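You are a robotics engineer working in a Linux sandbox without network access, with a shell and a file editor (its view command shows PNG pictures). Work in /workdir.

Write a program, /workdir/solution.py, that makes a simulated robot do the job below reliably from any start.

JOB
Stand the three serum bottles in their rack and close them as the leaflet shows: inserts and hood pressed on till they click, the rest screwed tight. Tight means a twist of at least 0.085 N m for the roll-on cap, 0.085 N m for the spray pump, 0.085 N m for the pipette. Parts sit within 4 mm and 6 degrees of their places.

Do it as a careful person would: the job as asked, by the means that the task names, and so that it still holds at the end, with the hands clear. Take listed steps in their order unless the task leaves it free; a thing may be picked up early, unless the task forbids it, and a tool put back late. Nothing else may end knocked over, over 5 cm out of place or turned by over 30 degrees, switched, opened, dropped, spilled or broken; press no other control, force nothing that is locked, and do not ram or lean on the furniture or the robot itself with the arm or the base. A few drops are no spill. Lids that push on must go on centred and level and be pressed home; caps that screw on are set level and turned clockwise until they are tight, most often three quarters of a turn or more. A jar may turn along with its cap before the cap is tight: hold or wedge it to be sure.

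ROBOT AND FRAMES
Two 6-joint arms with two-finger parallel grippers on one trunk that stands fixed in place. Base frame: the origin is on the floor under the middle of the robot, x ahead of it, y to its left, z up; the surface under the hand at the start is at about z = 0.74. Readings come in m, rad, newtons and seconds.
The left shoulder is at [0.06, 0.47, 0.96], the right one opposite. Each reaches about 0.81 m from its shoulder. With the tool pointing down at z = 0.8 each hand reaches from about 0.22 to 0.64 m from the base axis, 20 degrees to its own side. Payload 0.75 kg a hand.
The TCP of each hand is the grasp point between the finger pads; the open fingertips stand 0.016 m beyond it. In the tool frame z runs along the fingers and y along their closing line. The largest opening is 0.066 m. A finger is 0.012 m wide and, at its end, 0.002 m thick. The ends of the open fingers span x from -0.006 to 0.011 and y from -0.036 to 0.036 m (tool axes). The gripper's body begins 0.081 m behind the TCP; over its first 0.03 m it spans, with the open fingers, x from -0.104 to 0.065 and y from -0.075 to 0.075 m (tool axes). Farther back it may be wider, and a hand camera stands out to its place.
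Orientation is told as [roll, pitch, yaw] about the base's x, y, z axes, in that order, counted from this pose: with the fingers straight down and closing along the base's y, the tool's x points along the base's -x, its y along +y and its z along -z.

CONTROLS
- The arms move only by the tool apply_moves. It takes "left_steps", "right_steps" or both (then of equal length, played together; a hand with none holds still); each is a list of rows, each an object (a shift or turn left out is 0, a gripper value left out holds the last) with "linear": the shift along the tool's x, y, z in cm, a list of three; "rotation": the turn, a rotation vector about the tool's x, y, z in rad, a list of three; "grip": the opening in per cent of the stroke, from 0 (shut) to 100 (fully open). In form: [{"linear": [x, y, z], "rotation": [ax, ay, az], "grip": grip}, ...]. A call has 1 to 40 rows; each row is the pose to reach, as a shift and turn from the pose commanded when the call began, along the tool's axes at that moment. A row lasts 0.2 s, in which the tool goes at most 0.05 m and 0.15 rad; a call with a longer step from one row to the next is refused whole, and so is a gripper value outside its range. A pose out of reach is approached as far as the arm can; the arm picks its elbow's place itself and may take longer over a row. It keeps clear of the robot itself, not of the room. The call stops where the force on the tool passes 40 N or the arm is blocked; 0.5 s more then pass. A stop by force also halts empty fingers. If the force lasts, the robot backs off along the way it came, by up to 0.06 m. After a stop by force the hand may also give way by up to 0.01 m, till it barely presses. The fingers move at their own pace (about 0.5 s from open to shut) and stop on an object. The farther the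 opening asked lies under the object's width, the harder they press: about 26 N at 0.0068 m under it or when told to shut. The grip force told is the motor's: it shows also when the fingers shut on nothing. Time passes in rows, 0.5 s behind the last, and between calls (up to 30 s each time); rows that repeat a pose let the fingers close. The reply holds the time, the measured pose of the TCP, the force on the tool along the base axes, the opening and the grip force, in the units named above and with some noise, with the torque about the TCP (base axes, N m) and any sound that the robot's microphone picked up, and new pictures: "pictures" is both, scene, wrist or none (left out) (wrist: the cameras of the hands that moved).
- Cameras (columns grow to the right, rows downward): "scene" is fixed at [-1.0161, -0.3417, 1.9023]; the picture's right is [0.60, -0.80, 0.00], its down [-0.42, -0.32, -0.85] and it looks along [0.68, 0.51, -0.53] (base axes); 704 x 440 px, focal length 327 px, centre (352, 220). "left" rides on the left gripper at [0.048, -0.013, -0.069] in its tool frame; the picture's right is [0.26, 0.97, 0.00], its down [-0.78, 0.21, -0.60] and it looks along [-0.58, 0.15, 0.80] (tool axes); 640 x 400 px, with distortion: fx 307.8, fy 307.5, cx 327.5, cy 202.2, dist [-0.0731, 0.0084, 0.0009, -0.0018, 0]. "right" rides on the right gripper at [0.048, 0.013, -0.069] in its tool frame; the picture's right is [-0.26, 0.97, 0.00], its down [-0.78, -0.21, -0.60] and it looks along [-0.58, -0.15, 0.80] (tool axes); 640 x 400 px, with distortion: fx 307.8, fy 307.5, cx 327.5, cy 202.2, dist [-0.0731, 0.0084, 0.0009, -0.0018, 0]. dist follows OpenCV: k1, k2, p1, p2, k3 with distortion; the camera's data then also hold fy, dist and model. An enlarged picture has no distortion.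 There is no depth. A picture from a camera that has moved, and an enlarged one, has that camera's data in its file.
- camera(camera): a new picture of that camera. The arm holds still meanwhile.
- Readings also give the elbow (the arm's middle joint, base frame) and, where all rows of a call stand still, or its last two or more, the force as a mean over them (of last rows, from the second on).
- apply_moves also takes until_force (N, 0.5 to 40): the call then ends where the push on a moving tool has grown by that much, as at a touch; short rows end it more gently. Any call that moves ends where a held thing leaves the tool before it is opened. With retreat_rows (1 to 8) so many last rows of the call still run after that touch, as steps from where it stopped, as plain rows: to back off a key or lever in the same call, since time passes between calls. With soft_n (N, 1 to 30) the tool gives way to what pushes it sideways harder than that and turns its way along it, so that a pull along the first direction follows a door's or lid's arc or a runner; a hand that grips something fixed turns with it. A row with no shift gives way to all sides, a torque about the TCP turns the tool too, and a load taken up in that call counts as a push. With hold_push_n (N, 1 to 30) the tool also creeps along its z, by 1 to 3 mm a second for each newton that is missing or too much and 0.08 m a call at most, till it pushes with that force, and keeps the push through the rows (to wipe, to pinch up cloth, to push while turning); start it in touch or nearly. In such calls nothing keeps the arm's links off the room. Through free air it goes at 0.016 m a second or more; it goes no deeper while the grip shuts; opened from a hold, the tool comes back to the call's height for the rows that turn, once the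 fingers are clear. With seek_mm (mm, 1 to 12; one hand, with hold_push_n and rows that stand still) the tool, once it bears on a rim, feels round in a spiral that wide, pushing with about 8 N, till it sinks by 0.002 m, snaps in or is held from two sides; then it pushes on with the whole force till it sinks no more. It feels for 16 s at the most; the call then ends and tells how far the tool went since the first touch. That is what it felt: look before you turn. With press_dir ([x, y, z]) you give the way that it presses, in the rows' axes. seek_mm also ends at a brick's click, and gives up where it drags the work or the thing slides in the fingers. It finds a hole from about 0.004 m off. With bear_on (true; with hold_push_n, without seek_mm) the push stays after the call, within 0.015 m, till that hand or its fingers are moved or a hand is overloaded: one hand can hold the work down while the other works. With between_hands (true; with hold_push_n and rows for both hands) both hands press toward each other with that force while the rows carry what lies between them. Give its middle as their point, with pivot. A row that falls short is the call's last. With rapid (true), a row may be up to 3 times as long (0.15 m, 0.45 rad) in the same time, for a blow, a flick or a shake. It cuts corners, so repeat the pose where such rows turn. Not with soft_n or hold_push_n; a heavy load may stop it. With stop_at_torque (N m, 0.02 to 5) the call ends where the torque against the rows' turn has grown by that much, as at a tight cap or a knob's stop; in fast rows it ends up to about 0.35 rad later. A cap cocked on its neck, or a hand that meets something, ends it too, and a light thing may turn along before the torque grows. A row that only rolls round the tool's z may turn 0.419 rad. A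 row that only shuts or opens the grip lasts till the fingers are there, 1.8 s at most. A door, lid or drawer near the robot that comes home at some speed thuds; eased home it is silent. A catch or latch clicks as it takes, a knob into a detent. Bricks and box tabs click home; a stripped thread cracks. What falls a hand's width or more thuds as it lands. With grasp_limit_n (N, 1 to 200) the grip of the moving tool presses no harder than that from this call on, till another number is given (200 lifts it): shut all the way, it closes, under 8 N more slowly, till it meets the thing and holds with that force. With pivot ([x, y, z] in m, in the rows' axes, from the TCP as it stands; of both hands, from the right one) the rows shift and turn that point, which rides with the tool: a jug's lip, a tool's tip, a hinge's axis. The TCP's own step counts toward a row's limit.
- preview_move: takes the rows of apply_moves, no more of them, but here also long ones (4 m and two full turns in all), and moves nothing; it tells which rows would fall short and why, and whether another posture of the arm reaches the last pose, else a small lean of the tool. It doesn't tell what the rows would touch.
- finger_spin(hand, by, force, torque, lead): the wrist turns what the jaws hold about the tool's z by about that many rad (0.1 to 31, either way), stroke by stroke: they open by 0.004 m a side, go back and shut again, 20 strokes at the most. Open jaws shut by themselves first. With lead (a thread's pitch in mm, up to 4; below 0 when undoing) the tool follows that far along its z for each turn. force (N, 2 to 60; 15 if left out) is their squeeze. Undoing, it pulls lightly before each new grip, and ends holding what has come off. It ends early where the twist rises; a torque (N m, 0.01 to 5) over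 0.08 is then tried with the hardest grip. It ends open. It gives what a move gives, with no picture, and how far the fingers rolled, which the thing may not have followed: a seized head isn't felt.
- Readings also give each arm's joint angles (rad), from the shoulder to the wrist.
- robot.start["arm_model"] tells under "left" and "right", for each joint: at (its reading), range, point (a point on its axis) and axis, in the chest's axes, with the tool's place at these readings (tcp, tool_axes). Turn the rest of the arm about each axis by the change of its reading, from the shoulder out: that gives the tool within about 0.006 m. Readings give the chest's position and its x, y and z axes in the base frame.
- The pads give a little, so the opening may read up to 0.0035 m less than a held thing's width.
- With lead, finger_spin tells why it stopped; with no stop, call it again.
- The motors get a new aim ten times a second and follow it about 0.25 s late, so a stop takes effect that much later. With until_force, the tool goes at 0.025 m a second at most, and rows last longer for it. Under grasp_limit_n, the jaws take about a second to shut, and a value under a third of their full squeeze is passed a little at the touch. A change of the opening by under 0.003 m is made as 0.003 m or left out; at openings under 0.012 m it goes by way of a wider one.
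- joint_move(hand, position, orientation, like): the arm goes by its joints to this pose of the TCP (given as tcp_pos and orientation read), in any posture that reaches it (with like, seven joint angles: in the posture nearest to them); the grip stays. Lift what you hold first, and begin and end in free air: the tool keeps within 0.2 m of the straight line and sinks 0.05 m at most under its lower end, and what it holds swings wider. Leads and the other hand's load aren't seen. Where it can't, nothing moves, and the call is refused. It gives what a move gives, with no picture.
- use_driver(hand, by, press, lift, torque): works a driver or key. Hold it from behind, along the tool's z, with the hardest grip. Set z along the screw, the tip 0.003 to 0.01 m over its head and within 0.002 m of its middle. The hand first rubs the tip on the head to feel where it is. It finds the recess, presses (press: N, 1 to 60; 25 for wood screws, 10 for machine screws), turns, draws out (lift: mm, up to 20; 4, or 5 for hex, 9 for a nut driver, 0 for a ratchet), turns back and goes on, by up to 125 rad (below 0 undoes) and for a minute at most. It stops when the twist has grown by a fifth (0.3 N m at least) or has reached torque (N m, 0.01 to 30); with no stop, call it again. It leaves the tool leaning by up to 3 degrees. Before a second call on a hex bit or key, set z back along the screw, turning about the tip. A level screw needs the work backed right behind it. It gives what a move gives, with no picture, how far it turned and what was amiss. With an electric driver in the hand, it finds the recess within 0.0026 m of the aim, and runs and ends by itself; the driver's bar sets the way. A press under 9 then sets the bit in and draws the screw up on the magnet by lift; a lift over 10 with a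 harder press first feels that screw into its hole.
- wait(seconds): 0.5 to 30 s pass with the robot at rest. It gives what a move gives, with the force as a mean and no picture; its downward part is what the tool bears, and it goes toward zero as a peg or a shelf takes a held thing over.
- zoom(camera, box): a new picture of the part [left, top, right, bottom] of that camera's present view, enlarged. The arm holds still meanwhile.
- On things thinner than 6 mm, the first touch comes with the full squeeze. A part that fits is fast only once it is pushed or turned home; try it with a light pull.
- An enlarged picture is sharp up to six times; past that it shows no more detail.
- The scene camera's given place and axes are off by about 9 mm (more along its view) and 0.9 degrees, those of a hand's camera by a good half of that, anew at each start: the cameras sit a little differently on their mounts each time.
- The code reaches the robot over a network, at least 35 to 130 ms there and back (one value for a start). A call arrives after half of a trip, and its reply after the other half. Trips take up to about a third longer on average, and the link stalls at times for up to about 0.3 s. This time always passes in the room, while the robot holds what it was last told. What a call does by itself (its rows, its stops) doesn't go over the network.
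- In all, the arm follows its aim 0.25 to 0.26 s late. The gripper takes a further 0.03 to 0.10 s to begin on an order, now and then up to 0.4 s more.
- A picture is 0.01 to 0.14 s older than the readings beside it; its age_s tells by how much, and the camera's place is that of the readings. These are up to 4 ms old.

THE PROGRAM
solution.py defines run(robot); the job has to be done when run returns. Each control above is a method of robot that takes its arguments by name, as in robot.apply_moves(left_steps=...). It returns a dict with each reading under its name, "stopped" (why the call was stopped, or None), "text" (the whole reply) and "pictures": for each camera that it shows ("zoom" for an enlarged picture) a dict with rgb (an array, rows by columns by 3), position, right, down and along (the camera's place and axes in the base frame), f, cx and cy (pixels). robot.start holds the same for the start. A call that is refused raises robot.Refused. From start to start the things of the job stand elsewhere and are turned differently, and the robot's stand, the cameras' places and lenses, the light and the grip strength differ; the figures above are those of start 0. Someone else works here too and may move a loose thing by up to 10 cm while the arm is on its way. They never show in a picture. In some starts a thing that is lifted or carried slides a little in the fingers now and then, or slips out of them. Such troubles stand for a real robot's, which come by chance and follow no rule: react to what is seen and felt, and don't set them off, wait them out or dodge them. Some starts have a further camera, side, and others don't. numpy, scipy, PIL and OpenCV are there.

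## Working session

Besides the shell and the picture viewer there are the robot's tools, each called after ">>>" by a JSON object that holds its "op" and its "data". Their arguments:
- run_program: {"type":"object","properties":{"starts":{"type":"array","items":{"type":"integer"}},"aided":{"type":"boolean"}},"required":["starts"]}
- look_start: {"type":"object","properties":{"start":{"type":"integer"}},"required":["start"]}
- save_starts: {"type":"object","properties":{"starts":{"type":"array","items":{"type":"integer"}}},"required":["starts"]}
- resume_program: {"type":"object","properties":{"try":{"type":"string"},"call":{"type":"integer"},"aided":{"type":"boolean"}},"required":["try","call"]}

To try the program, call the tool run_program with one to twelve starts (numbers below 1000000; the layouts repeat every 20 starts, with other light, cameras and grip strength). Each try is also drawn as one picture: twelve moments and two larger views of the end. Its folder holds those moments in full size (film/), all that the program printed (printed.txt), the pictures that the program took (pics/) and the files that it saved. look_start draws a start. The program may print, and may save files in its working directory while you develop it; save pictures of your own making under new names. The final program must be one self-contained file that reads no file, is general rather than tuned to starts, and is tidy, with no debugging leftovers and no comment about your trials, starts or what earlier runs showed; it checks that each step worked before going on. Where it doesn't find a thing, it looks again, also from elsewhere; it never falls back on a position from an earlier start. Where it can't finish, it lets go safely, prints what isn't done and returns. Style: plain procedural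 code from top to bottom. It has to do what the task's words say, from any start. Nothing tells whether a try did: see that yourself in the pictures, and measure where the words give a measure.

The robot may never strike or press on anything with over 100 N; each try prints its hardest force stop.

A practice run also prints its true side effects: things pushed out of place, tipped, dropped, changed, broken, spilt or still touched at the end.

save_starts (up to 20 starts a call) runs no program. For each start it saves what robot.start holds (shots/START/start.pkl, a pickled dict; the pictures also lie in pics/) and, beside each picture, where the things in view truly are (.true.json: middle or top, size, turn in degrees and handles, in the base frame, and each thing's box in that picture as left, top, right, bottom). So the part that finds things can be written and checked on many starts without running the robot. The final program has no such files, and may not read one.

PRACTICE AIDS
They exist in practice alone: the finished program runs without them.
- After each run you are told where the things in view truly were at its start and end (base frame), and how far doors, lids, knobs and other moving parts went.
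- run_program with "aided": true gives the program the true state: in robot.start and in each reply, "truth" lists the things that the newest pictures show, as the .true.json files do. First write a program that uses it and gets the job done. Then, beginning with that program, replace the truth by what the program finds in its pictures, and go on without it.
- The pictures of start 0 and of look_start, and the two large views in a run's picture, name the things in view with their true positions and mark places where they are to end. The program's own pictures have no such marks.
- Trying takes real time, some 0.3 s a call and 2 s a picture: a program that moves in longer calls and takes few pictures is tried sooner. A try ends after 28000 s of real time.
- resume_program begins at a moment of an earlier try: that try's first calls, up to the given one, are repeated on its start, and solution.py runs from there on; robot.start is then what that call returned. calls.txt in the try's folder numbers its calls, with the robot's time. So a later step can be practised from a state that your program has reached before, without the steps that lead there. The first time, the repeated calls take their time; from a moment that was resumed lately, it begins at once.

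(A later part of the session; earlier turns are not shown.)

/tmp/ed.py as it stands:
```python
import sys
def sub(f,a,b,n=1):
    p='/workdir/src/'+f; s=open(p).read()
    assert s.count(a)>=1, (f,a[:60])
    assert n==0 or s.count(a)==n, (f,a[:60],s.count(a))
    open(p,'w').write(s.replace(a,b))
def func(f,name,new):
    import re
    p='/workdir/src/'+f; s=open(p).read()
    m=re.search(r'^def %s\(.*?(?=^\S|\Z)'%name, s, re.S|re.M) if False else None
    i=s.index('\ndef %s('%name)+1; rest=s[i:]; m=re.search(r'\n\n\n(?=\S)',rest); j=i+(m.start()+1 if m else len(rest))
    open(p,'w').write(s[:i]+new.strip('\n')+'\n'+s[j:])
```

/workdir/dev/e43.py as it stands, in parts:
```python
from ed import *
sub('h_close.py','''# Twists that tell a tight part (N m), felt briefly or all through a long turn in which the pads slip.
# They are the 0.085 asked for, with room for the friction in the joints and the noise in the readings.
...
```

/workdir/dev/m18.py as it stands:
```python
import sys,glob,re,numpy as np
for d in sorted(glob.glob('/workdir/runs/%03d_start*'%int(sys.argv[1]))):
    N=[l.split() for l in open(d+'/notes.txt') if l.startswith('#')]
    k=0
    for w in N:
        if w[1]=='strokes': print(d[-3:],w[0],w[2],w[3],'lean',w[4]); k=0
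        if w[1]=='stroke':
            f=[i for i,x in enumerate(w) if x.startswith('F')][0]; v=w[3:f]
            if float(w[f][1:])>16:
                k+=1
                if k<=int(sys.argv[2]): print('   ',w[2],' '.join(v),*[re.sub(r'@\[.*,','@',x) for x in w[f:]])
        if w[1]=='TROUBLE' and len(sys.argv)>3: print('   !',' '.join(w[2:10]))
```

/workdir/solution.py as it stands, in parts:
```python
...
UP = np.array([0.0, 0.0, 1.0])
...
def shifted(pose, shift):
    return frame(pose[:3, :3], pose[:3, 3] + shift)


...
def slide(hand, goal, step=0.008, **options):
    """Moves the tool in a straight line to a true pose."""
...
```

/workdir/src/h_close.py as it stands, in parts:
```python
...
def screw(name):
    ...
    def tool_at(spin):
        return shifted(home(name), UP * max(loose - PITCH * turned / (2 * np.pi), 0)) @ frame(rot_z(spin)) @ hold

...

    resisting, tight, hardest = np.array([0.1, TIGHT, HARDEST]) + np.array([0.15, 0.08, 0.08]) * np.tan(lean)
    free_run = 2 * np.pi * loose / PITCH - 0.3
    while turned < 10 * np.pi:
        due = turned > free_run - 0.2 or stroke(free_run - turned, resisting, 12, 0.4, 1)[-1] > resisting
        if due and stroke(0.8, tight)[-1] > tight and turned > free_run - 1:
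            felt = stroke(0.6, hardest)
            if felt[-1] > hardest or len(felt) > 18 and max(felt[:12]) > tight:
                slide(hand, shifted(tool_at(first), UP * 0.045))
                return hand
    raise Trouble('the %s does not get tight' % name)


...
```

>>> {"op": "run_program", "data": {"starts": [111,114,112,108,118,115,109,116], "aided": true}}

```text
start 111: the program ran to its end; ended at 2028 s after 1179 calls; force stops 0; side effects: none; picture: runs/042_start111/film.png
truly, at the start (base frame, m): bottle rack middle [0.487, -0.223, 0.757], turned -90.0 degrees; lemon serum bottle middle [0.311, -0.248, 0.776], turned -148.0 degrees; rose serum bottle middle [0.466, -0.03, 0.776], turned 88.0 degrees; turmeric serum bottle middle [0.322, -0.124, 0.776], turned 174.0 degrees; roller ball middle [0.399, -0.026, 0.749], turned -15.0 degrees; roll-on cap middle [0.574, -0.383, 0.753], turned -55.0 degrees; spray pump middle [0.584, -0.139, 0.753], turned 53.0 degrees; pump hood middle [0.352, -0.372, 0.753], turned -31.0 degrees; neck wiper middle [0.37, -0.243, 0.746], turned -146.0 degrees; pipette middle [0.591, -0.275, 0.753], turned -94.0 degrees; honey pot middle [0.35, 0.065, 0.766], turned -90.0 degrees; flour pot middle [0.44, 0.065, 0.763], turned -90.0 degrees; juice beaker middle [0.35, 0.145, 0.765], turned -90.0 degrees; strainer middle [0.45, 0.145, 0.75], turned -90.0 degrees; cork stopper middle [0.525, 0.065, 0.75], turned -90.0 degrees; reamer cone middle [0.55, 0.145, 0.764], turned -90.0 degrees
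truly, at the end (base frame, m): bottle rack middle [0.487, -0.223, 0.757], turned -90.0 degrees; lemon serum bottle middle [0.487, -0.163, 0.788], turned -93.0 degrees; rose serum bottle middle [0.487, -0.223, 0.788], turned -1.0 degrees; turmeric serum bottle middle [0.487, -0.283, 0.788], turned 177.0 degrees; roller ball middle [0.487, -0.163, 0.828], turned 147.0 degrees; roll-on cap middle [0.487, -0.163, 0.827], turned 118.0 degrees; spray pump middle [0.487, -0.223, 0.807], turned -71.0 degrees; pump hood middle [0.487, -0.223, 0.841], turned -17.0 degrees; neck wiper middle [0.487, -0.283, 0.822], turned -148.0 degrees; pipette middle [0.487, -0.283, 0.811], turned -48.0 degrees; spoon rest middle [0.33, 0.445, 0.747], turned -90.0 degrees; pipette block middle [0.46, -0.44, 0.766], turned -90.0 degrees; mask board middle [0.475, 0.35, 0.76], turned -90.0 degrees; paste bowl middle [0.445, 0.59, 0.764], turned -90.0 degrees; cut lemon middle [0.325, 0.25, 0.757], turned -90.0 degrees; juice beaker middle [0.35, 0.145, 0.765], turned -90.0 degrees
All three bottles stand closed in the rack.

start 114: the program ran to its end; ended at 3061 s after 1698 calls; force stops 0; side effects: none; picture: runs/042_start114/film.png
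truly, at the start (base frame, m): bottle rack middle [0.623, -0.153, 0.757], turned 116.0 degrees; lemon serum bottle middle [0.647, -0.016, 0.776], turned -96.0 degrees; rose serum bottle middle [0.46, 0.086, 0.776], turned -35.0 degrees; turmeric serum bottle middle [0.616, 0.083, 0.776], turned -51.0 degrees; roller ball middle [0.415, 0.029, 0.749], turned -115.0 degrees; roll-on cap middle [0.486, 0.029, 0.753], turned 163.0 degrees; spray pump middle [0.461, -0.251, 0.753], turned 153.0 degrees; pump hood middle [0.647, -0.392, 0.753], turned 20.0 degrees; neck wiper middle [0.474, -0.106, 0.746], turned 4.0 degrees; pipette middle [0.405, -0.034, 0.753], turned 2.0 degrees; honey pot middle [0.45, 0.165, 0.766], turned -90.0 degrees; juice beaker middle [0.45, 0.245, 0.765], turned -90.0 degrees; flour pot middle [0.54, 0.165, 0.763], turned -90.0 degrees; pipette block middle [0.56, -0.34, 0.766], turned -90.0 degrees; strainer middle [0.55, 0.245, 0.75], turned -90.0 degrees; cork stopper middle [0.625, 0.165, 0.75], turned -90.0 degrees
truly, at the end (base frame, m): bottle rack middle [0.619, -0.155, 0.757], turned 113.0 degrees; lemon serum bottle middle [0.643, -0.21, 0.788], turned -159.0 degrees; rose serum bottle middle [0.619, -0.155, 0.788], turned -68.0 degrees; turmeric serum bottle middle [0.595, -0.1, 0.788], turned -69.0 degrees; roll-on cap middle [0.643, -0.21, 0.827], turned -96.0 degrees; spray pump middle [0.619, -0.155, 0.807], turned -173.0 degrees; pump hood middle [0.619, -0.155, 0.841], turned -31.0 degrees; pipette middle [0.595, -0.1, 0.811], turned -148.0 degrees; stirring spoon middle [0.43, 0.54, 0.761], turned -90.0 degrees; cut lemon middle [0.425, 0.351, 0.757], turned -90.0 degrees; spoon rest middle [0.43, 0.545, 0.747],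 turned -90.0 degrees; juice beaker middle [0.45, 0.245, 0.765], turned -90.0 degrees; pipette block middle [0.56, -0.34, 0.766], turned -90.0 degrees; mask board middle [0.575, 0.45, 0.76], turned -90.0 degrees; honey pot middle [0.45, 0.165, 0.766], turned -90.0 degrees
The lemon has slid too far in the fingers.
All three bottles stand closed in the rack.

start 112: the program ran to its end; ended at 2306 s after 1361 calls; force stops 0; side effects: none; picture: runs/042_start112/film.png
truly, at the start (base frame, m): bottle rack middle [0.566, -0.173, 0.757], turned 82.0 degrees; lemon serum bottle middle [0.422, 0.101, 0.776], turned 71.0 degrees; rose serum bottle middle [0.464, -0.031, 0.776], turned 75.0 degrees; turmeric serum bottle middle [0.324, -0.013, 0.776], turned -37.0 degrees; roll-on cap middle [0.545, 0.001, 0.753], turned -139.0 degrees; spray pump middle [0.407, -0.13, 0.753], turned 27.0 degrees; pump hood middle [0.474, 0.056, 0.753], turned 152.0 degrees; pipette middle [0.403, -0.04, 0.753], turned -65.0 degrees; pipette block middle [0.46, -0.34, 0.766], turned -90.0 degrees; honey pot middle [0.35, 0.165, 0.766], turned -90.0 degrees; flour pot middle [0.44, 0.165, 0.763], turned -90.0 degrees; cork stopper middle [0.525, 0.165, 0.75], turned -90.0 degrees; juice beaker middle [0.35, 0.245, 0.765], turned -90.0 degrees; strainer middle [0.45, 0.245, 0.75], turned -90.0 degrees; cut lemon middle [0.325, 0.35, 0.757], turned -90.0 degrees; serum leaflet middle [0.773, -0.138, 0.873], turned -85.0 degrees
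truly, at the end (base frame, m): bottle rack middle [0.566, -0.172, 0.757], turned 83.0 degrees; lemon serum bottle middle [0.558, -0.232, 0.788], turned 170.0 degrees; rose serum bottle middle [0.565, -0.172, 0.788], turned -10.0 degrees; turmeric serum bottle middle [0.573, -0.113, 0.788], turned -10.0 degrees; roll-on cap middle [0.558, -0.232, 0.827], turned -85.0 degrees; pump hood middle [0.565, -0.172, 0.841], turned 131.0 degrees; pipette middle [0.573, -0.113, 0.811], turned 155.0 degrees; cut lemon middle [0.325, 0.35, 0.757], turned -90.0 degrees; pipette block middle [0.46, -0.34, 0.766], turned -90.0 degrees; mask board middle [0.475, 0.45, 0.76], turned -90.0 degrees; juice beaker middle [0.35, 0.245, 0.765], turned -90.0 degrees; strainer middle [0.45, 0.245, 0.75], turned -90.0 degrees; honey pot middle [0.35, 0.165, 0.766], turned -90.0 degrees; paste bowl middle [0.445, 0.69, 0.764], turned -90.0 degrees; reamer cone middle [0.55, 0.245, 0.764], turned -90.0 degrees; round brush middle [0.575, 0.663, 0.81], turned -90.0 degrees
All three bottles stand closed in the rack.

start 108: the program ran to its end; ended at 2029 s after 1178 calls; force stops 0; side effects: none; picture: runs/042_start108/film.png
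truly, at the start (base frame, m): bottle rack middle [0.479, -0.215, 0.757], turned 39.0 degrees; lemon serum bottle middle [0.324, -0.143, 0.776], turned 97.0 degrees; rose serum bottle middle [0.524, 0.051, 0.776], turned 164.0 degrees; turmeric serum bottle middle [0.555, -0.067, 0.776], turned 2.0 degrees; roller ball middle [0.348, -0.354, 0.749], turned 16.0 degrees; roll-on cap middle [0.42, 0.064, 0.753], turned 132.0 degrees; spray pump middle [0.296, -0.228, 0.753], turned 61.0 degrees; pump hood middle [0.507, -0.047, 0.753], turned -94.0 degrees; pipette middle [0.424, -0.062, 0.753], turned -141.0 degrees; stirring spoon middle [0.331, 0.54, 0.761], turned -90.0 degrees; spoon rest middle [0.33, 0.545, 0.747], turned -90.0 degrees; paste bowl middle [0.445, 0.69, 0.764], turned -90.0 degrees; mask board middle [0.475, 0.45, 0.76], turned -90.0 degrees; round brush middle [0.575, 0.663, 0.81], turned -90.0 degrees; tool block middle [0.575, 0.695, 0.76], turned -90.0 degrees; pipette block middle [0.46, -0.34, 0.766], turned -90.0 degrees
truly, at the end (base frame, m): bottle rack middle [0.479, -0.215, 0.757], turned 38.0 degrees; lemon serum bottle middle [0.432, -0.252, 0.788], turned 36.0 degrees; rose serum bottle middle [0.479, -0.216, 0.788], turned 127.0 degrees; turmeric serum bottle middle [0.526, -0.178, 0.788], turned 126.0 degrees; roller ball middle [0.432, -0.252, 0.828], turned -30.0 degrees; roll-on cap middle [0.432, -0.252, 0.827], turned 108.0 degrees; spray pump middle [0.479, -0.216, 0.807], turned -51.0 degrees; pump hood middle [0.479, -0.216, 0.841], turned -99.0 degrees; pipette middle [0.526, -0.178, 0.811], turned 126.0 degrees; pipette block middle [0.46, -0.34, 0.766], turned -90.0 degrees; mask board middle [0.475, 0.45,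 0.76], turned -90.0 degrees; juice beaker middle [0.35, 0.245, 0.765], turned -90.0 degrees; strainer middle [0.45, 0.245, 0.75], turned -90.0 degrees; honey pot middle [0.35, 0.165, 0.766], turned -90.0 degrees; paste bowl middle [0.445, 0.69, 0.764], turned -90.0 degrees; reamer cone middle [0.55, 0.245, 0.764], turned -90.0 degrees
All three bottles stand closed in the rack.

start 118: the program ran to its end; ended at 2585 s after 1384 calls; force stops 0; side effects: none; picture: runs/042_start118/film.png
truly, at the start (base frame, m): bottle rack middle [0.468, 0.055, 0.757], turned 178.0 degrees; lemon serum bottle middle [0.308, -0.312, 0.776], turned -6.0 degrees; rose serum bottle middle [0.382, -0.136, 0.776], turned 46.0 degrees; turmeric serum bottle middle [0.36, -0.031, 0.776], turned 40.0 degrees; roll-on cap middle [0.466, -0.166, 0.753], turned 160.0 degrees; spray pump middle [0.302, -0.202, 0.753], turned 137.0 degrees; pump hood middle [0.452, -0.103, 0.753], turned -47.0 degrees; neck wiper middle [0.395, -0.263, 0.746], turned -124.0 degrees; pipette middle [0.516, -0.244, 0.753], turned 29.0 degrees; honey pot middle [0.3, 0.165, 0.766], turned -90.0 degrees; flour pot middle [0.39, 0.165, 0.763], turned -90.0 degrees; juice beaker middle [0.3, 0.245, 0.765], turned -90.0 degrees; cork stopper middle [0.475, 0.165, 0.75], turned -90.0 degrees; strainer middle [0.4, 0.245, 0.75], turned -90.0 degrees; reamer cone middle [0.5, 0.245, 0.764], turned -90.0 degrees; cut lemon middle [0.275, 0.35, 0.757], turned -90.0 degrees
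truly, at the end (base frame, m): bottle rack middle [0.468, 0.055, 0.757], turned 178.0 degrees; lemon serum bottle middle [0.528, 0.053, 0.788], turned 85.0 degrees; rose serum bottle middle [0.469, 0.055, 0.788], turned -3.0 degrees; turmeric serum bottle middle [0.408, 0.057, 0.788], turned 86.0 degrees; roll-on cap middle [0.528, 0.053, 0.827], turned -144.0 degrees; spray pump middle [0.469, 0.055, 0.807], turned -101.0 degrees; pump hood middle [0.469, 0.055, 0.841], turned 12.0 degrees; pipette middle [0.408, 0.057, 0.811], turned -179.0 degrees; stirring spoon middle [0.281, 0.54, 0.761], turned -90.0 degrees; pipette block middle [0.41, -0.34, 0.766], turned -90.0 degrees; cut lemon middle [0.275, 0.35, 0.757], turned -90.0 degrees; mask board middle [0.425, 0.45, 0.76], turned -90.0 degrees; spoon rest middle [0.28, 0.545, 0.747], turned -90.0 degrees; juice beaker middle [0.3, 0.245, 0.765], turned -90.0 degrees; strainer middle [0.4, 0.245, 0.75], turned -90.0 degrees; reamer cone middle [0.5, 0.245, 0.764], turned -90.0 degrees
All three bottles stand closed in the rack.

start 115: the program ran to its end; ended at 2186 s after 1268 calls; force stops 0; side effects: none; picture: runs/042_start115/film.png
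truly, at the start (base frame, m): bottle rack middle [0.483, -0.123, 0.757], turned -85.0 degrees; lemon serum bottle middle [0.402, 0.033, 0.776], turned 77.0 degrees; rose serum bottle middle [0.35, -0.248, 0.776], turned 102.0 degrees; turmeric serum bottle middle [0.518, 0.048, 0.776], turned 39.0 degrees; roller ball middle [0.297, 0.001, 0.749], turned -121.0 degrees; roll-on cap middle [0.53, -0.275, 0.753], turned -117.0 degrees; spray pump middle [0.368, -0.13, 0.753], turned 58.0 degrees; pipette middle [0.326, -0.385, 0.753], turned 8.0 degrees; honey pot middle [0.35, 0.165, 0.766], turned -90.0 degrees; pipette block middle [0.46, -0.34, 0.766], turned -90.0 degrees; flour pot middle [0.44, 0.165, 0.763], turned -90.0 degrees; juice beaker middle [0.35, 0.245, 0.765], turned -90.0 degrees; cork stopper middle [0.525, 0.165, 0.75], turned -90.0 degrees; strainer middle [0.45, 0.245, 0.75], turned -90.0 degrees; reamer cone middle [0.55, 0.245, 0.764], turned -90.0 degrees; cut lemon middle [0.325, 0.35, 0.757], turned -90.0 degrees
truly, at the end (base frame, m): bottle rack middle [0.483, -0.122, 0.757], turned -85.0 degrees; lemon serum bottle middle [0.478, -0.063, 0.788], turned 93.0 degrees; rose serum bottle middle [0.483, -0.122, 0.788], turned 93.0 degrees; turmeric serum bottle middle [0.489, -0.182, 0.788], turned 93.0 degrees; roll-on cap middle [0.478, -0.063, 0.827], turned -62.0 degrees; spray pump middle [0.483, -0.122, 0.807], turned -46.0 degrees; pump hood middle [0.483, -0.122, 0.841], turned 80.0 degrees; neck wiper middle [0.489, -0.182, 0.822], turned 29.0 degrees; pipette middle [0.489, -0.182, 0.811], turned -31.0 degrees; pipette block middle [0.46, -0.34, 0.766], turned -90.0 degrees; mask board middle [0.475, 0.45, 0.76], turned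 -90.0 degrees; juice beaker middle [0.35, 0.245, 0.765], turned -90.0 degrees; strainer middle [0.45, 0.245, 0.75], turned -90.0 degrees; honey pot middle [0.35, 0.165, 0.766], turned -90.0 degrees; reamer cone middle [0.55, 0.245, 0.764], turned -90.0 degrees; paste bowl middle [0.445, 0.69, 0.764], turned -90.0 degrees
All three bottles stand closed in the rack.

start 109: the program ran to its end; ended at 2188 s after 1222 calls; force stops 0; side effects: none; picture: runs/042_start109/film.png
truly, at the start (base frame, m): bottle rack middle [0.494, -0.145, 0.757], turned 75.0 degrees; lemon serum bottle middle [0.372, -0.001, 0.776], turned -40.0 degrees; rose serum bottle middle [0.321, 0.101, 0.776], turned -102.0 degrees; turmeric serum bottle middle [0.329, -0.079, 0.776], turned 9.0 degrees; roll-on cap middle [0.599, -0.011, 0.753], turned -50.0 degrees; spray pump middle [0.61, -0.331, 0.753], turned 88.0 degrees; neck wiper middle [0.309, 0.02, 0.746], turned -2.0 degrees; pipette middle [0.38, -0.165, 0.753], turned -101.0 degrees; honey pot middle [0.35, 0.165, 0.766], turned -90.0 degrees; pipette block middle [0.46, -0.34, 0.766], turned -90.0 degrees; flour pot middle [0.44, 0.165, 0.763], turned -90.0 degrees; juice beaker middle [0.35, 0.245, 0.765], turned -90.0 degrees; cork stopper middle [0.525, 0.165, 0.75], turned -90.0 degrees; strainer middle [0.45, 0.245, 0.75], turned -90.0 degrees; reamer cone middle [0.55, 0.245, 0.764], turned -90.0 degrees; cut lemon middle [0.325, 0.35, 0.757], turned -90.0 degrees
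truly, at the end (base frame, m): bottle rack middle [0.494, -0.145, 0.757], turned 74.0 degrees; lemon serum bottle middle [0.478, -0.202, 0.788], turned -18.0 degrees; rose serum bottle middle [0.494, -0.144, 0.788], turned -108.0 degrees; turmeric serum bottle middle [0.511, -0.087, 0.788], turned -18.0 degrees; roller ball middle [0.478, -0.202, 0.828], turned -28.0 degrees; roll-on cap middle [0.478, -0.202, 0.827], turned -46.0 degrees; spray pump middle [0.494, -0.144, 0.807], turned 156.0 degrees; pump hood middle [0.494, -0.144, 0.841], turned -122.0 degrees; neck wiper middle [0.511, -0.087, 0.822], turned -21.0 degrees; pipette middle [0.511, -0.087, 0.811], turned 146.0 degrees; pipette block middle [0.46, -0.34, 0.766], turned -90.0 degrees; mask board middle [0.475, 0.45, 0.76], turned -90.0 degrees; juice beaker middle [0.35, 0.245, 0.765], turned -90.0 degrees; round brush middle [0.575, 0.663, 0.81], turned -90.0 degrees; flour pot middle [0.44, 0.165, 0.763], turned -90.0 degrees
All three bottles stand closed in the rack.

start 116: the program ran to its end; ended at 2245 s after 1324 calls; force stops 0; side effects: none; picture: runs/042_start116/film.png
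truly, at the start (base frame, m): bottle rack middle [0.471, -0.193, 0.757], turned -92.0 degrees; lemon serum bottle middle [0.321, -0.041, 0.776], turned -89.0 degrees; rose serum bottle middle [0.46, 0.046, 0.776], turned 27.0 degrees; turmeric serum bottle middle [0.564, -0.036, 0.776], turned -17.0 degrees; roller ball middle [0.591, -0.21, 0.749], turned -44.0 degrees; roll-on cap middle [0.395, -0.113, 0.753], turned -26.0 degrees; spray pump middle [0.32, -0.242, 0.753], turned -41.0 degrees; pump hood middle [0.599, -0.148, 0.753], turned -92.0 degrees; neck wiper middle [0.41, -0.035, 0.746], turned 128.0 degrees; pipette middle [0.449, -0.45, 0.753], turned 122.0 degrees; honey pot middle [0.35, 0.165, 0.766], turned -90.0 degrees; pipette block middle [0.46, -0.34, 0.766], turned -90.0 degrees; flour pot middle [0.44, 0.165, 0.763], turned -90.0 degrees; juice beaker middle [0.35, 0.245, 0.765], turned -90.0 degrees; strainer middle [0.45, 0.245, 0.75], turned -90.0 degrees; cork stopper middle [0.525, 0.165, 0.75], turned -90.0 degrees
truly, at the end (base frame, m): bottle rack middle [0.471, -0.193, 0.757], turned -92.0 degrees; lemon serum bottle middle [0.473, -0.133, 0.788], turned -95.0 degrees; rose serum bottle middle [0.471, -0.193, 0.788], turned -4.0 degrees; turmeric serum bottle middle [0.469, -0.253, 0.788], turned 85.0 degrees; roller ball middle [0.473, -0.133, 0.828], turned 130.0 degrees; roll-on cap middle [0.473, -0.133, 0.827], turned 130.0 degrees; spray pump middle [0.471, -0.193, 0.807], turned -125.0 degrees; pump hood middle [0.471, -0.193, 0.841], turned -110.0 degrees; pipette middle [0.469, -0.253, 0.811], turned -1.0 degrees; stirring spoon middle [0.331, 0.54, 0.761], turned -90.0 degrees; cut lemon middle [0.325, 0.35, 0.757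], turned -90.0 degrees; spoon rest middle [0.33, 0.545, 0.747], turned -90.0 degrees; pipette block middle [0.46, -0.34, 0.766], turned -90.0 degrees; mask board middle [0.475, 0.45, 0.76], turned -90.0 degrees; juice beaker middle [0.35, 0.245, 0.765], turned -90.0 degrees; strainer middle [0.45, 0.245, 0.75], turned -90.0 degrees
The cap has slid too far in the fingers.
The hood is no longer where it was.
All three bottles stand closed in the rack.
```

```bash
cd /workdir/dev; python3 m14.py 42; python3 m18.py 42 9 x | cut -c1-230
```

```text
cap [720 720 720 720 721] lean [720 720 721]
pump [720 720 720 720 721 721] lean [719 719]
pipette [720 720 721 721 722] lean [720 721 721]
{'name': 'pipette', 'centre': [0.408, 0.057, 0.811], 'size': [0.025, 0.025, 0.094], 'yaw': -179.0, 'tilt': 0, 'foot_top_z': [0.764, 0.857]}
108 #553 cap right lean 0.00
    12.6 8 11 6 8 11 13 16 14 15 16 12 15 17 21 24 F25 cap@827] y114 t0 53,788] y36 t0
    13.2 13 23 20 22 22 17 25 25 26 23 27 21 20 20 16 18 17 17 22 22 23 24 25 23 F25 cap@827] y108 t0 52,788] y36 t0
108 #752 pump right lean 0.00
    12.7 7 6 5 7 5 9 10 8 11 17 15 17 16 15 19 16 18 24 F26 pum@808] y-53 t0 5,789] y126 t0
    13.3 15 22 24 25 15 19 18 18 20 21 25 28 30 30 27 28 26 24 28 25 30 30 30 28 F25 pum@807] y-53 t0 5,788] y126 t0
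108 #1014 pipette right lean 0.00
    12.1 6 3 3 2 2 -1 2 -0 4 1 6 6 2 3 1 3 5 2 -1 3 -1 1 6 2 2 7 -1 0 2 -0 -0 1 F25 pip@812] y162 t1 8,788] y127 t1
    12.6 2 0 7 5 8 5 -1 6 7 8 9 11 10 6 7 11 10 17 15 22 F25 pip@811] y135 t0 8,788] y125 t0
    13.1 9 16 14 20 17 16 18 20 21 26 28 28 35 30 27 34 24 30 33 35 36 F25 pip@811] y125 t0 8,788] y125 t0
109 #548 cap right lean 0.00
    12.7 5 2 8 8 10 12 12 13 14 11 15 16 13 18 22 20 F33 cap@827] y-41 t0 3,788] y-19 t0
    13.3 10 19 18 21 23 23 26 30 25 26 22 21 25 22 23 26 27 31 27 22 19 22 22 24 F33 cap@827] y-47 t1 2,788] y-19 t1
109 #795 pump right lean 0.00
    12.7 7 6 11 9 9 7 11 14 13 16 16 16 15 18 18 20 F33 pum@807] y159 t0 ,788] y-109 t0
    13.3 3 15 19 18 19 23 24 28 21 23 27 27 26 31 28 28 28 28 27 31 32 34 32 35 F32 pum@807] y154 t0 ,788] y-109 t0
109 #1050 pipette right lean 10.0
    12.9 -0 -3 2 2 3 3 2 8 5 8 8 10 8 10 11 12 8 14 17 14 14 16 12 13 14 15 14 25 24 F33 pip@812] y146 t0 7,789] y-19 t0
    13.5 5 19 11 16 13 19 20 25 28 21 23 27 24 26 29 26 31 29 29 27 26 22 20 16 F33 pip@811] y146 t0 7,788] y-19 t0
111 #546 cap right lean 0.00
    12.7 2 3 6 9 10 11 13 10 11 13 15 16 17 18 18 22 F33 cap@827] y123 t0 3,788] y-93 t0
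    13.3 7 18 18 15 18 21 26 21 20 19 17 17 23 24 26 25 22 23 24 24 23 28 28 35 F33 cap@827] y117 t0 3,788] y-93 t0
111 #780 pump right lean 0.00
    12.7 5 7 5 11 4 9 9 12 13 14 12 17 18 16 18 21 F33 pum@807] y-71 t0 23,788] y-3 t0
    12.8 14 20 25 31 33 30 37 F33 pum@807] y-73 t0 23,788] y-3 t0
111 #1028 pipette right lean 0.00
    12.1 4 1 1 1 5 1 1 2 1 8 3 3 0 -0 -1 -4 4 -1 6 0 7 4 7 2 3 2 4 2 0 3 0 -2 F33 pip@813] y-15 t0 3,790] y177 t0
    12.7 1 2 1 -0 3 8 5 6 8 8 8 10 8 11 13 15 14 16 17 16 24 F33 pip@811] y-43 t0 3,788] y177 t0
    12.9 15 18 22 25 22 38 38 42 F33 pip@811] y-48 t0 3,788] y177 t0
112 #537 cap right lean 0.00
    12.4 8 2 5 3 1 3 0 0 6 3 1 4 1 5 0 -0 3 1 5 6 3 2 1 2 3 5 7 8 11 11 15 9 F33 cap@828] y-69 t0 2,789] y170 t0
    12.7 5 12 10 13 16 17 18 18 18 F33 cap@827] y-79 t0 2,788] y170 t0
    13.1 14 17 18 20 21 28 30 34 33 32 32 30 30 33 36 39 F33 cap@827] y-85 t0 2,788] y169 t0
112 #785 pump right lean 10.0
    12.7 5 5 4 6 9 9 15 15 13 16 14 13 16 16 15 18 18 27 F33 pum@807] y147 t0 2,788] y-11 t0
    12.9 11 28 28 33 36 35 F33 pum@807] y147 t0 2,788] y-11 t0
112 #1094 pipette right lean 16.0
    11.9 6 -5 -0 -1 1 3 3 7 6 1 3 5 2 2 7 3 0 3 3 -0 0 4 1 3 -0 -1 2 -0 F33 pip@812] y-152 t1 13,788] y-9 t1
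    12.6 6 0 4 1 -7 -2 0 -1 -0 -1 3 4 0 2 -1 1 1 5 10 7 13 6 11 7 9 8 11 13 F33 pip@812] y169 t1 3,789] y-10 t1
    12.9 3 10 13 12 15 17 15 17 15 15 15 21 34 F33 pip@811] y155 t1 3,788] y-11 t0
    13.0 12 32 36 41 F33 pip@811] y155 t0 3,788] y-11 t0
   ! the lemon has slid too far in the
114 #676 cap right lean 22.0
    13.0 2 6 5 -0 4 5 2 2 4 7 2 6 8 9 7 7 11 11 8 8 17 20 13 10 16 20 13 11 21 26 30 F34 cap@827] y-95 t0 ,788] y-158 t0
    13.6 8 12 9 15 17 18 20 19 26 23 27 29 20 23 24 22 28 27 28 21 18 17 9 13 F33 cap@827] y-96 t0 ,788] y-158 t0
114 #961 pump right lean 28.0
    12.8 -3 -0 4 2 2 5 4 10 6 9 8 5 9 11 15 10 13 12 19 20 20 25 39 F33 pum@807] y-173 t1 4,788] y-69 t1
    13.4 11 28 29 34 31 35 32 30 29 23 24 21 19 26 25 25 25 20 28 33 29 26 31 31 F33 pum@807] y-175 t0 5,788] y-70 t0
114 #1479 pipette right lean 34.0
    12.6 -1 -3 7 3 7 -2 2 -0 0 -0 -4 -2 2 7 2 7 7 2 4 15 9 6 4 8 16 17 19 16 17 11 20 23 F33 pip@811] y-136 t0 0,788] y-70 t0
    13.0 -1 9 13 17 9 21 20 12 10 24 15 20 21 18 24 18 25 30 F34 pip@811] y-148 t0 0,788] y-69 t0
    13.6 13 26 21 28 26 34 26 31 32 25 24 14 12 19 15 20 24 20 22 21 32 25 32 29 F33 pip@811] y-148 t0 0,788] y-69 t0
115 #602 cap right lean 10.0
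    12.9 2 2 5 4 4 6 7 8 6 7 11 12 9 14 15 15 14 15 15 16 15 22 21 22 F30 cap@827] y-62 t0 63,788] y92 t0
    13.5 6 23 18 21 13 9 10 12 11 13 16 23 22 22 21 23 20 21 25 25 19 23 21 19 F30 cap@827] y-62 t0 63,788] y92 t0
115 #864 pump right lean 0.00
    12.7 3 5 3 5 8 9 15 7 13 13 13 13 14 17 20 23 F30 pum@807] y-41 t0 23,788] y92 t0
    13.1 4 18 17 20 21 19 26 25 28 26 27 30 29 27 31 30 35 34 34 F30 pum@807] y-47 t0 23,788] y92 t0
115 #1153 pipette right lean 0.00
    12.6 4 8 9 8 9 13 14 16 14 19 19 18 F30 pip@811] y-23 t0 82,788] y92 t0
    13.2 10 11 17 19 22 19 18 21 26 22 24 22 22 28 30 21 28 21 23 25 30 30 33 31 F30 pip@811] y-32 t0 82,788] y92 t0
   ! the cap has slid too far in the
116 #590 cap right lean 0.00
    11.8 6 2 3 -2 0 -1 2 1 3 2 3 3 5 1 4 5 5 6 3 7 4 4 0 2 3 5 3 5 1 5 3 4 F29 cap@828] y-177 t0 3,789] y-94 t0
    12.6 1 2 0 6 5 2 2 3 1 5 5 2 3 4 4 3 5 4 5 6 5 7 9 7 8 14 10 11 16 13 16 17 F30 cap@828] y139 t0 3,789] y-95 t0
    12.8 12 11 17 16 15 15 18 18 19 F30 cap@827] y134 t0 3,788] y-95 t0
    13.4 17 21 17 16 19 16 19 14 15 14 18 20 18 24 20 21 24 19 20 21 22 28 27 27 F30 cap@827] y130 t0 3,788] y-95 t0
116 #866 pump right lean 0.00
    12.6 4 8 8 9 6 8 9 7 9 9 12 20 20 20 F30 pum@807] y-117 t0 93,788] y-5 t0
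    13.2 7 13 17 17 20 22 21 22 32 32 32 32 29 25 19 20 21 24 19 20 20 29 26 26 F30 pum@807] y-126 t0 93,788] y-5 t0
   ! the hood is no longer where it was
116 #1196 pipette right lean 0.00
    12.7 7 7 5 9 10 10 11 13 9 11 11 16 18 18 16 20 22 F31 pip@811] y4 t0 53,788] y85 t0
    13.3 9 16 22 21 21 24 23 23 20 22 24 22 28 29 25 29 25 29 29 25 29 36 38 F30 pip@811] y-1 t0 53,788] y85 t0
118 #622 cap left lean 16.0
    13.1 -2 -1 -3 -2 3 4 6 4 7 2 4 5 5 4 3 9 11 8 18 12 12 18 12 14 11 15 9 16 16 18 17 18 F28 cap@827] y-140 t0 53,788] y85 t0
    13.4 9 15 16 16 23 16 14 7 15 11 20 18 22 17 25 F28 cap@827] y-144 t0 53,788] y85 t0
    14.0 17 26 22 21 20 12 13 12 13 13 11 13 12 16 24 23 23 26 15 19 21 23 20 23 F28 cap@827] y-144 t0 53,788] y85 t0
118 #938 pump left lean 0.00
    12.8 5 8 4 5 7 7 10 8 12 12 16 12 14 12 17 15 17 17 16 28 F28 pum@807] y-103 t0 55,788] y-5 t0
    13.4 15 14 19 24 15 23 12 23 24 28 22 21 22 22 23 23 29 31 31 35 32 20 19 21 F28 pum@807] y-103 t0 55,788] y-5 t0
118 #1255 pipette left lean 0.00
    12.8 0 -1 0 4 3 6 11 11 14 10 14 16 15 16 11 17 16 19 16 21 F28 pip@811] y-180 t0 57,788] y85 t0
    13.4 15 29 20 26 28 28 28 32 29 31 30 17 15 24 25 25 28 9 16 18 21 21 27 17 F27 pip@811] y-179 t1 57,788] y85 t1
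```

```bash
cd /workdir; cat > /tmp/e.py <<'E'
import sys; sys.path.insert(0,'/workdir/dev')
from ed import *
sub('h_close.py',"""                slide(hand, shifted(tool_at(first), UP * 0.045))
                return hand
""","""                print('The %s is tight, at about %.2f N m.' % (name, max(felt)))
                slide(hand, shifted(tool_at(first), UP * 0.045))
                return hand
""")
E
python3 /tmp/e.py; python3 clean.py; rm -rf src_v043; cp -r src src_v043; cp solution.py clean_v043.py; wc solution.py; grep -n "note\b\|truth\|debug\|open(" solution.py | head
```

```text
2268 lines; over 120: []
unused in rack_edges {'eye'}
unused in carve {'empty'}
unused in colour_votes {'count'}
unused in stroke {'turned'}
undefined set()
  2267  13860 108501 solution.py
```

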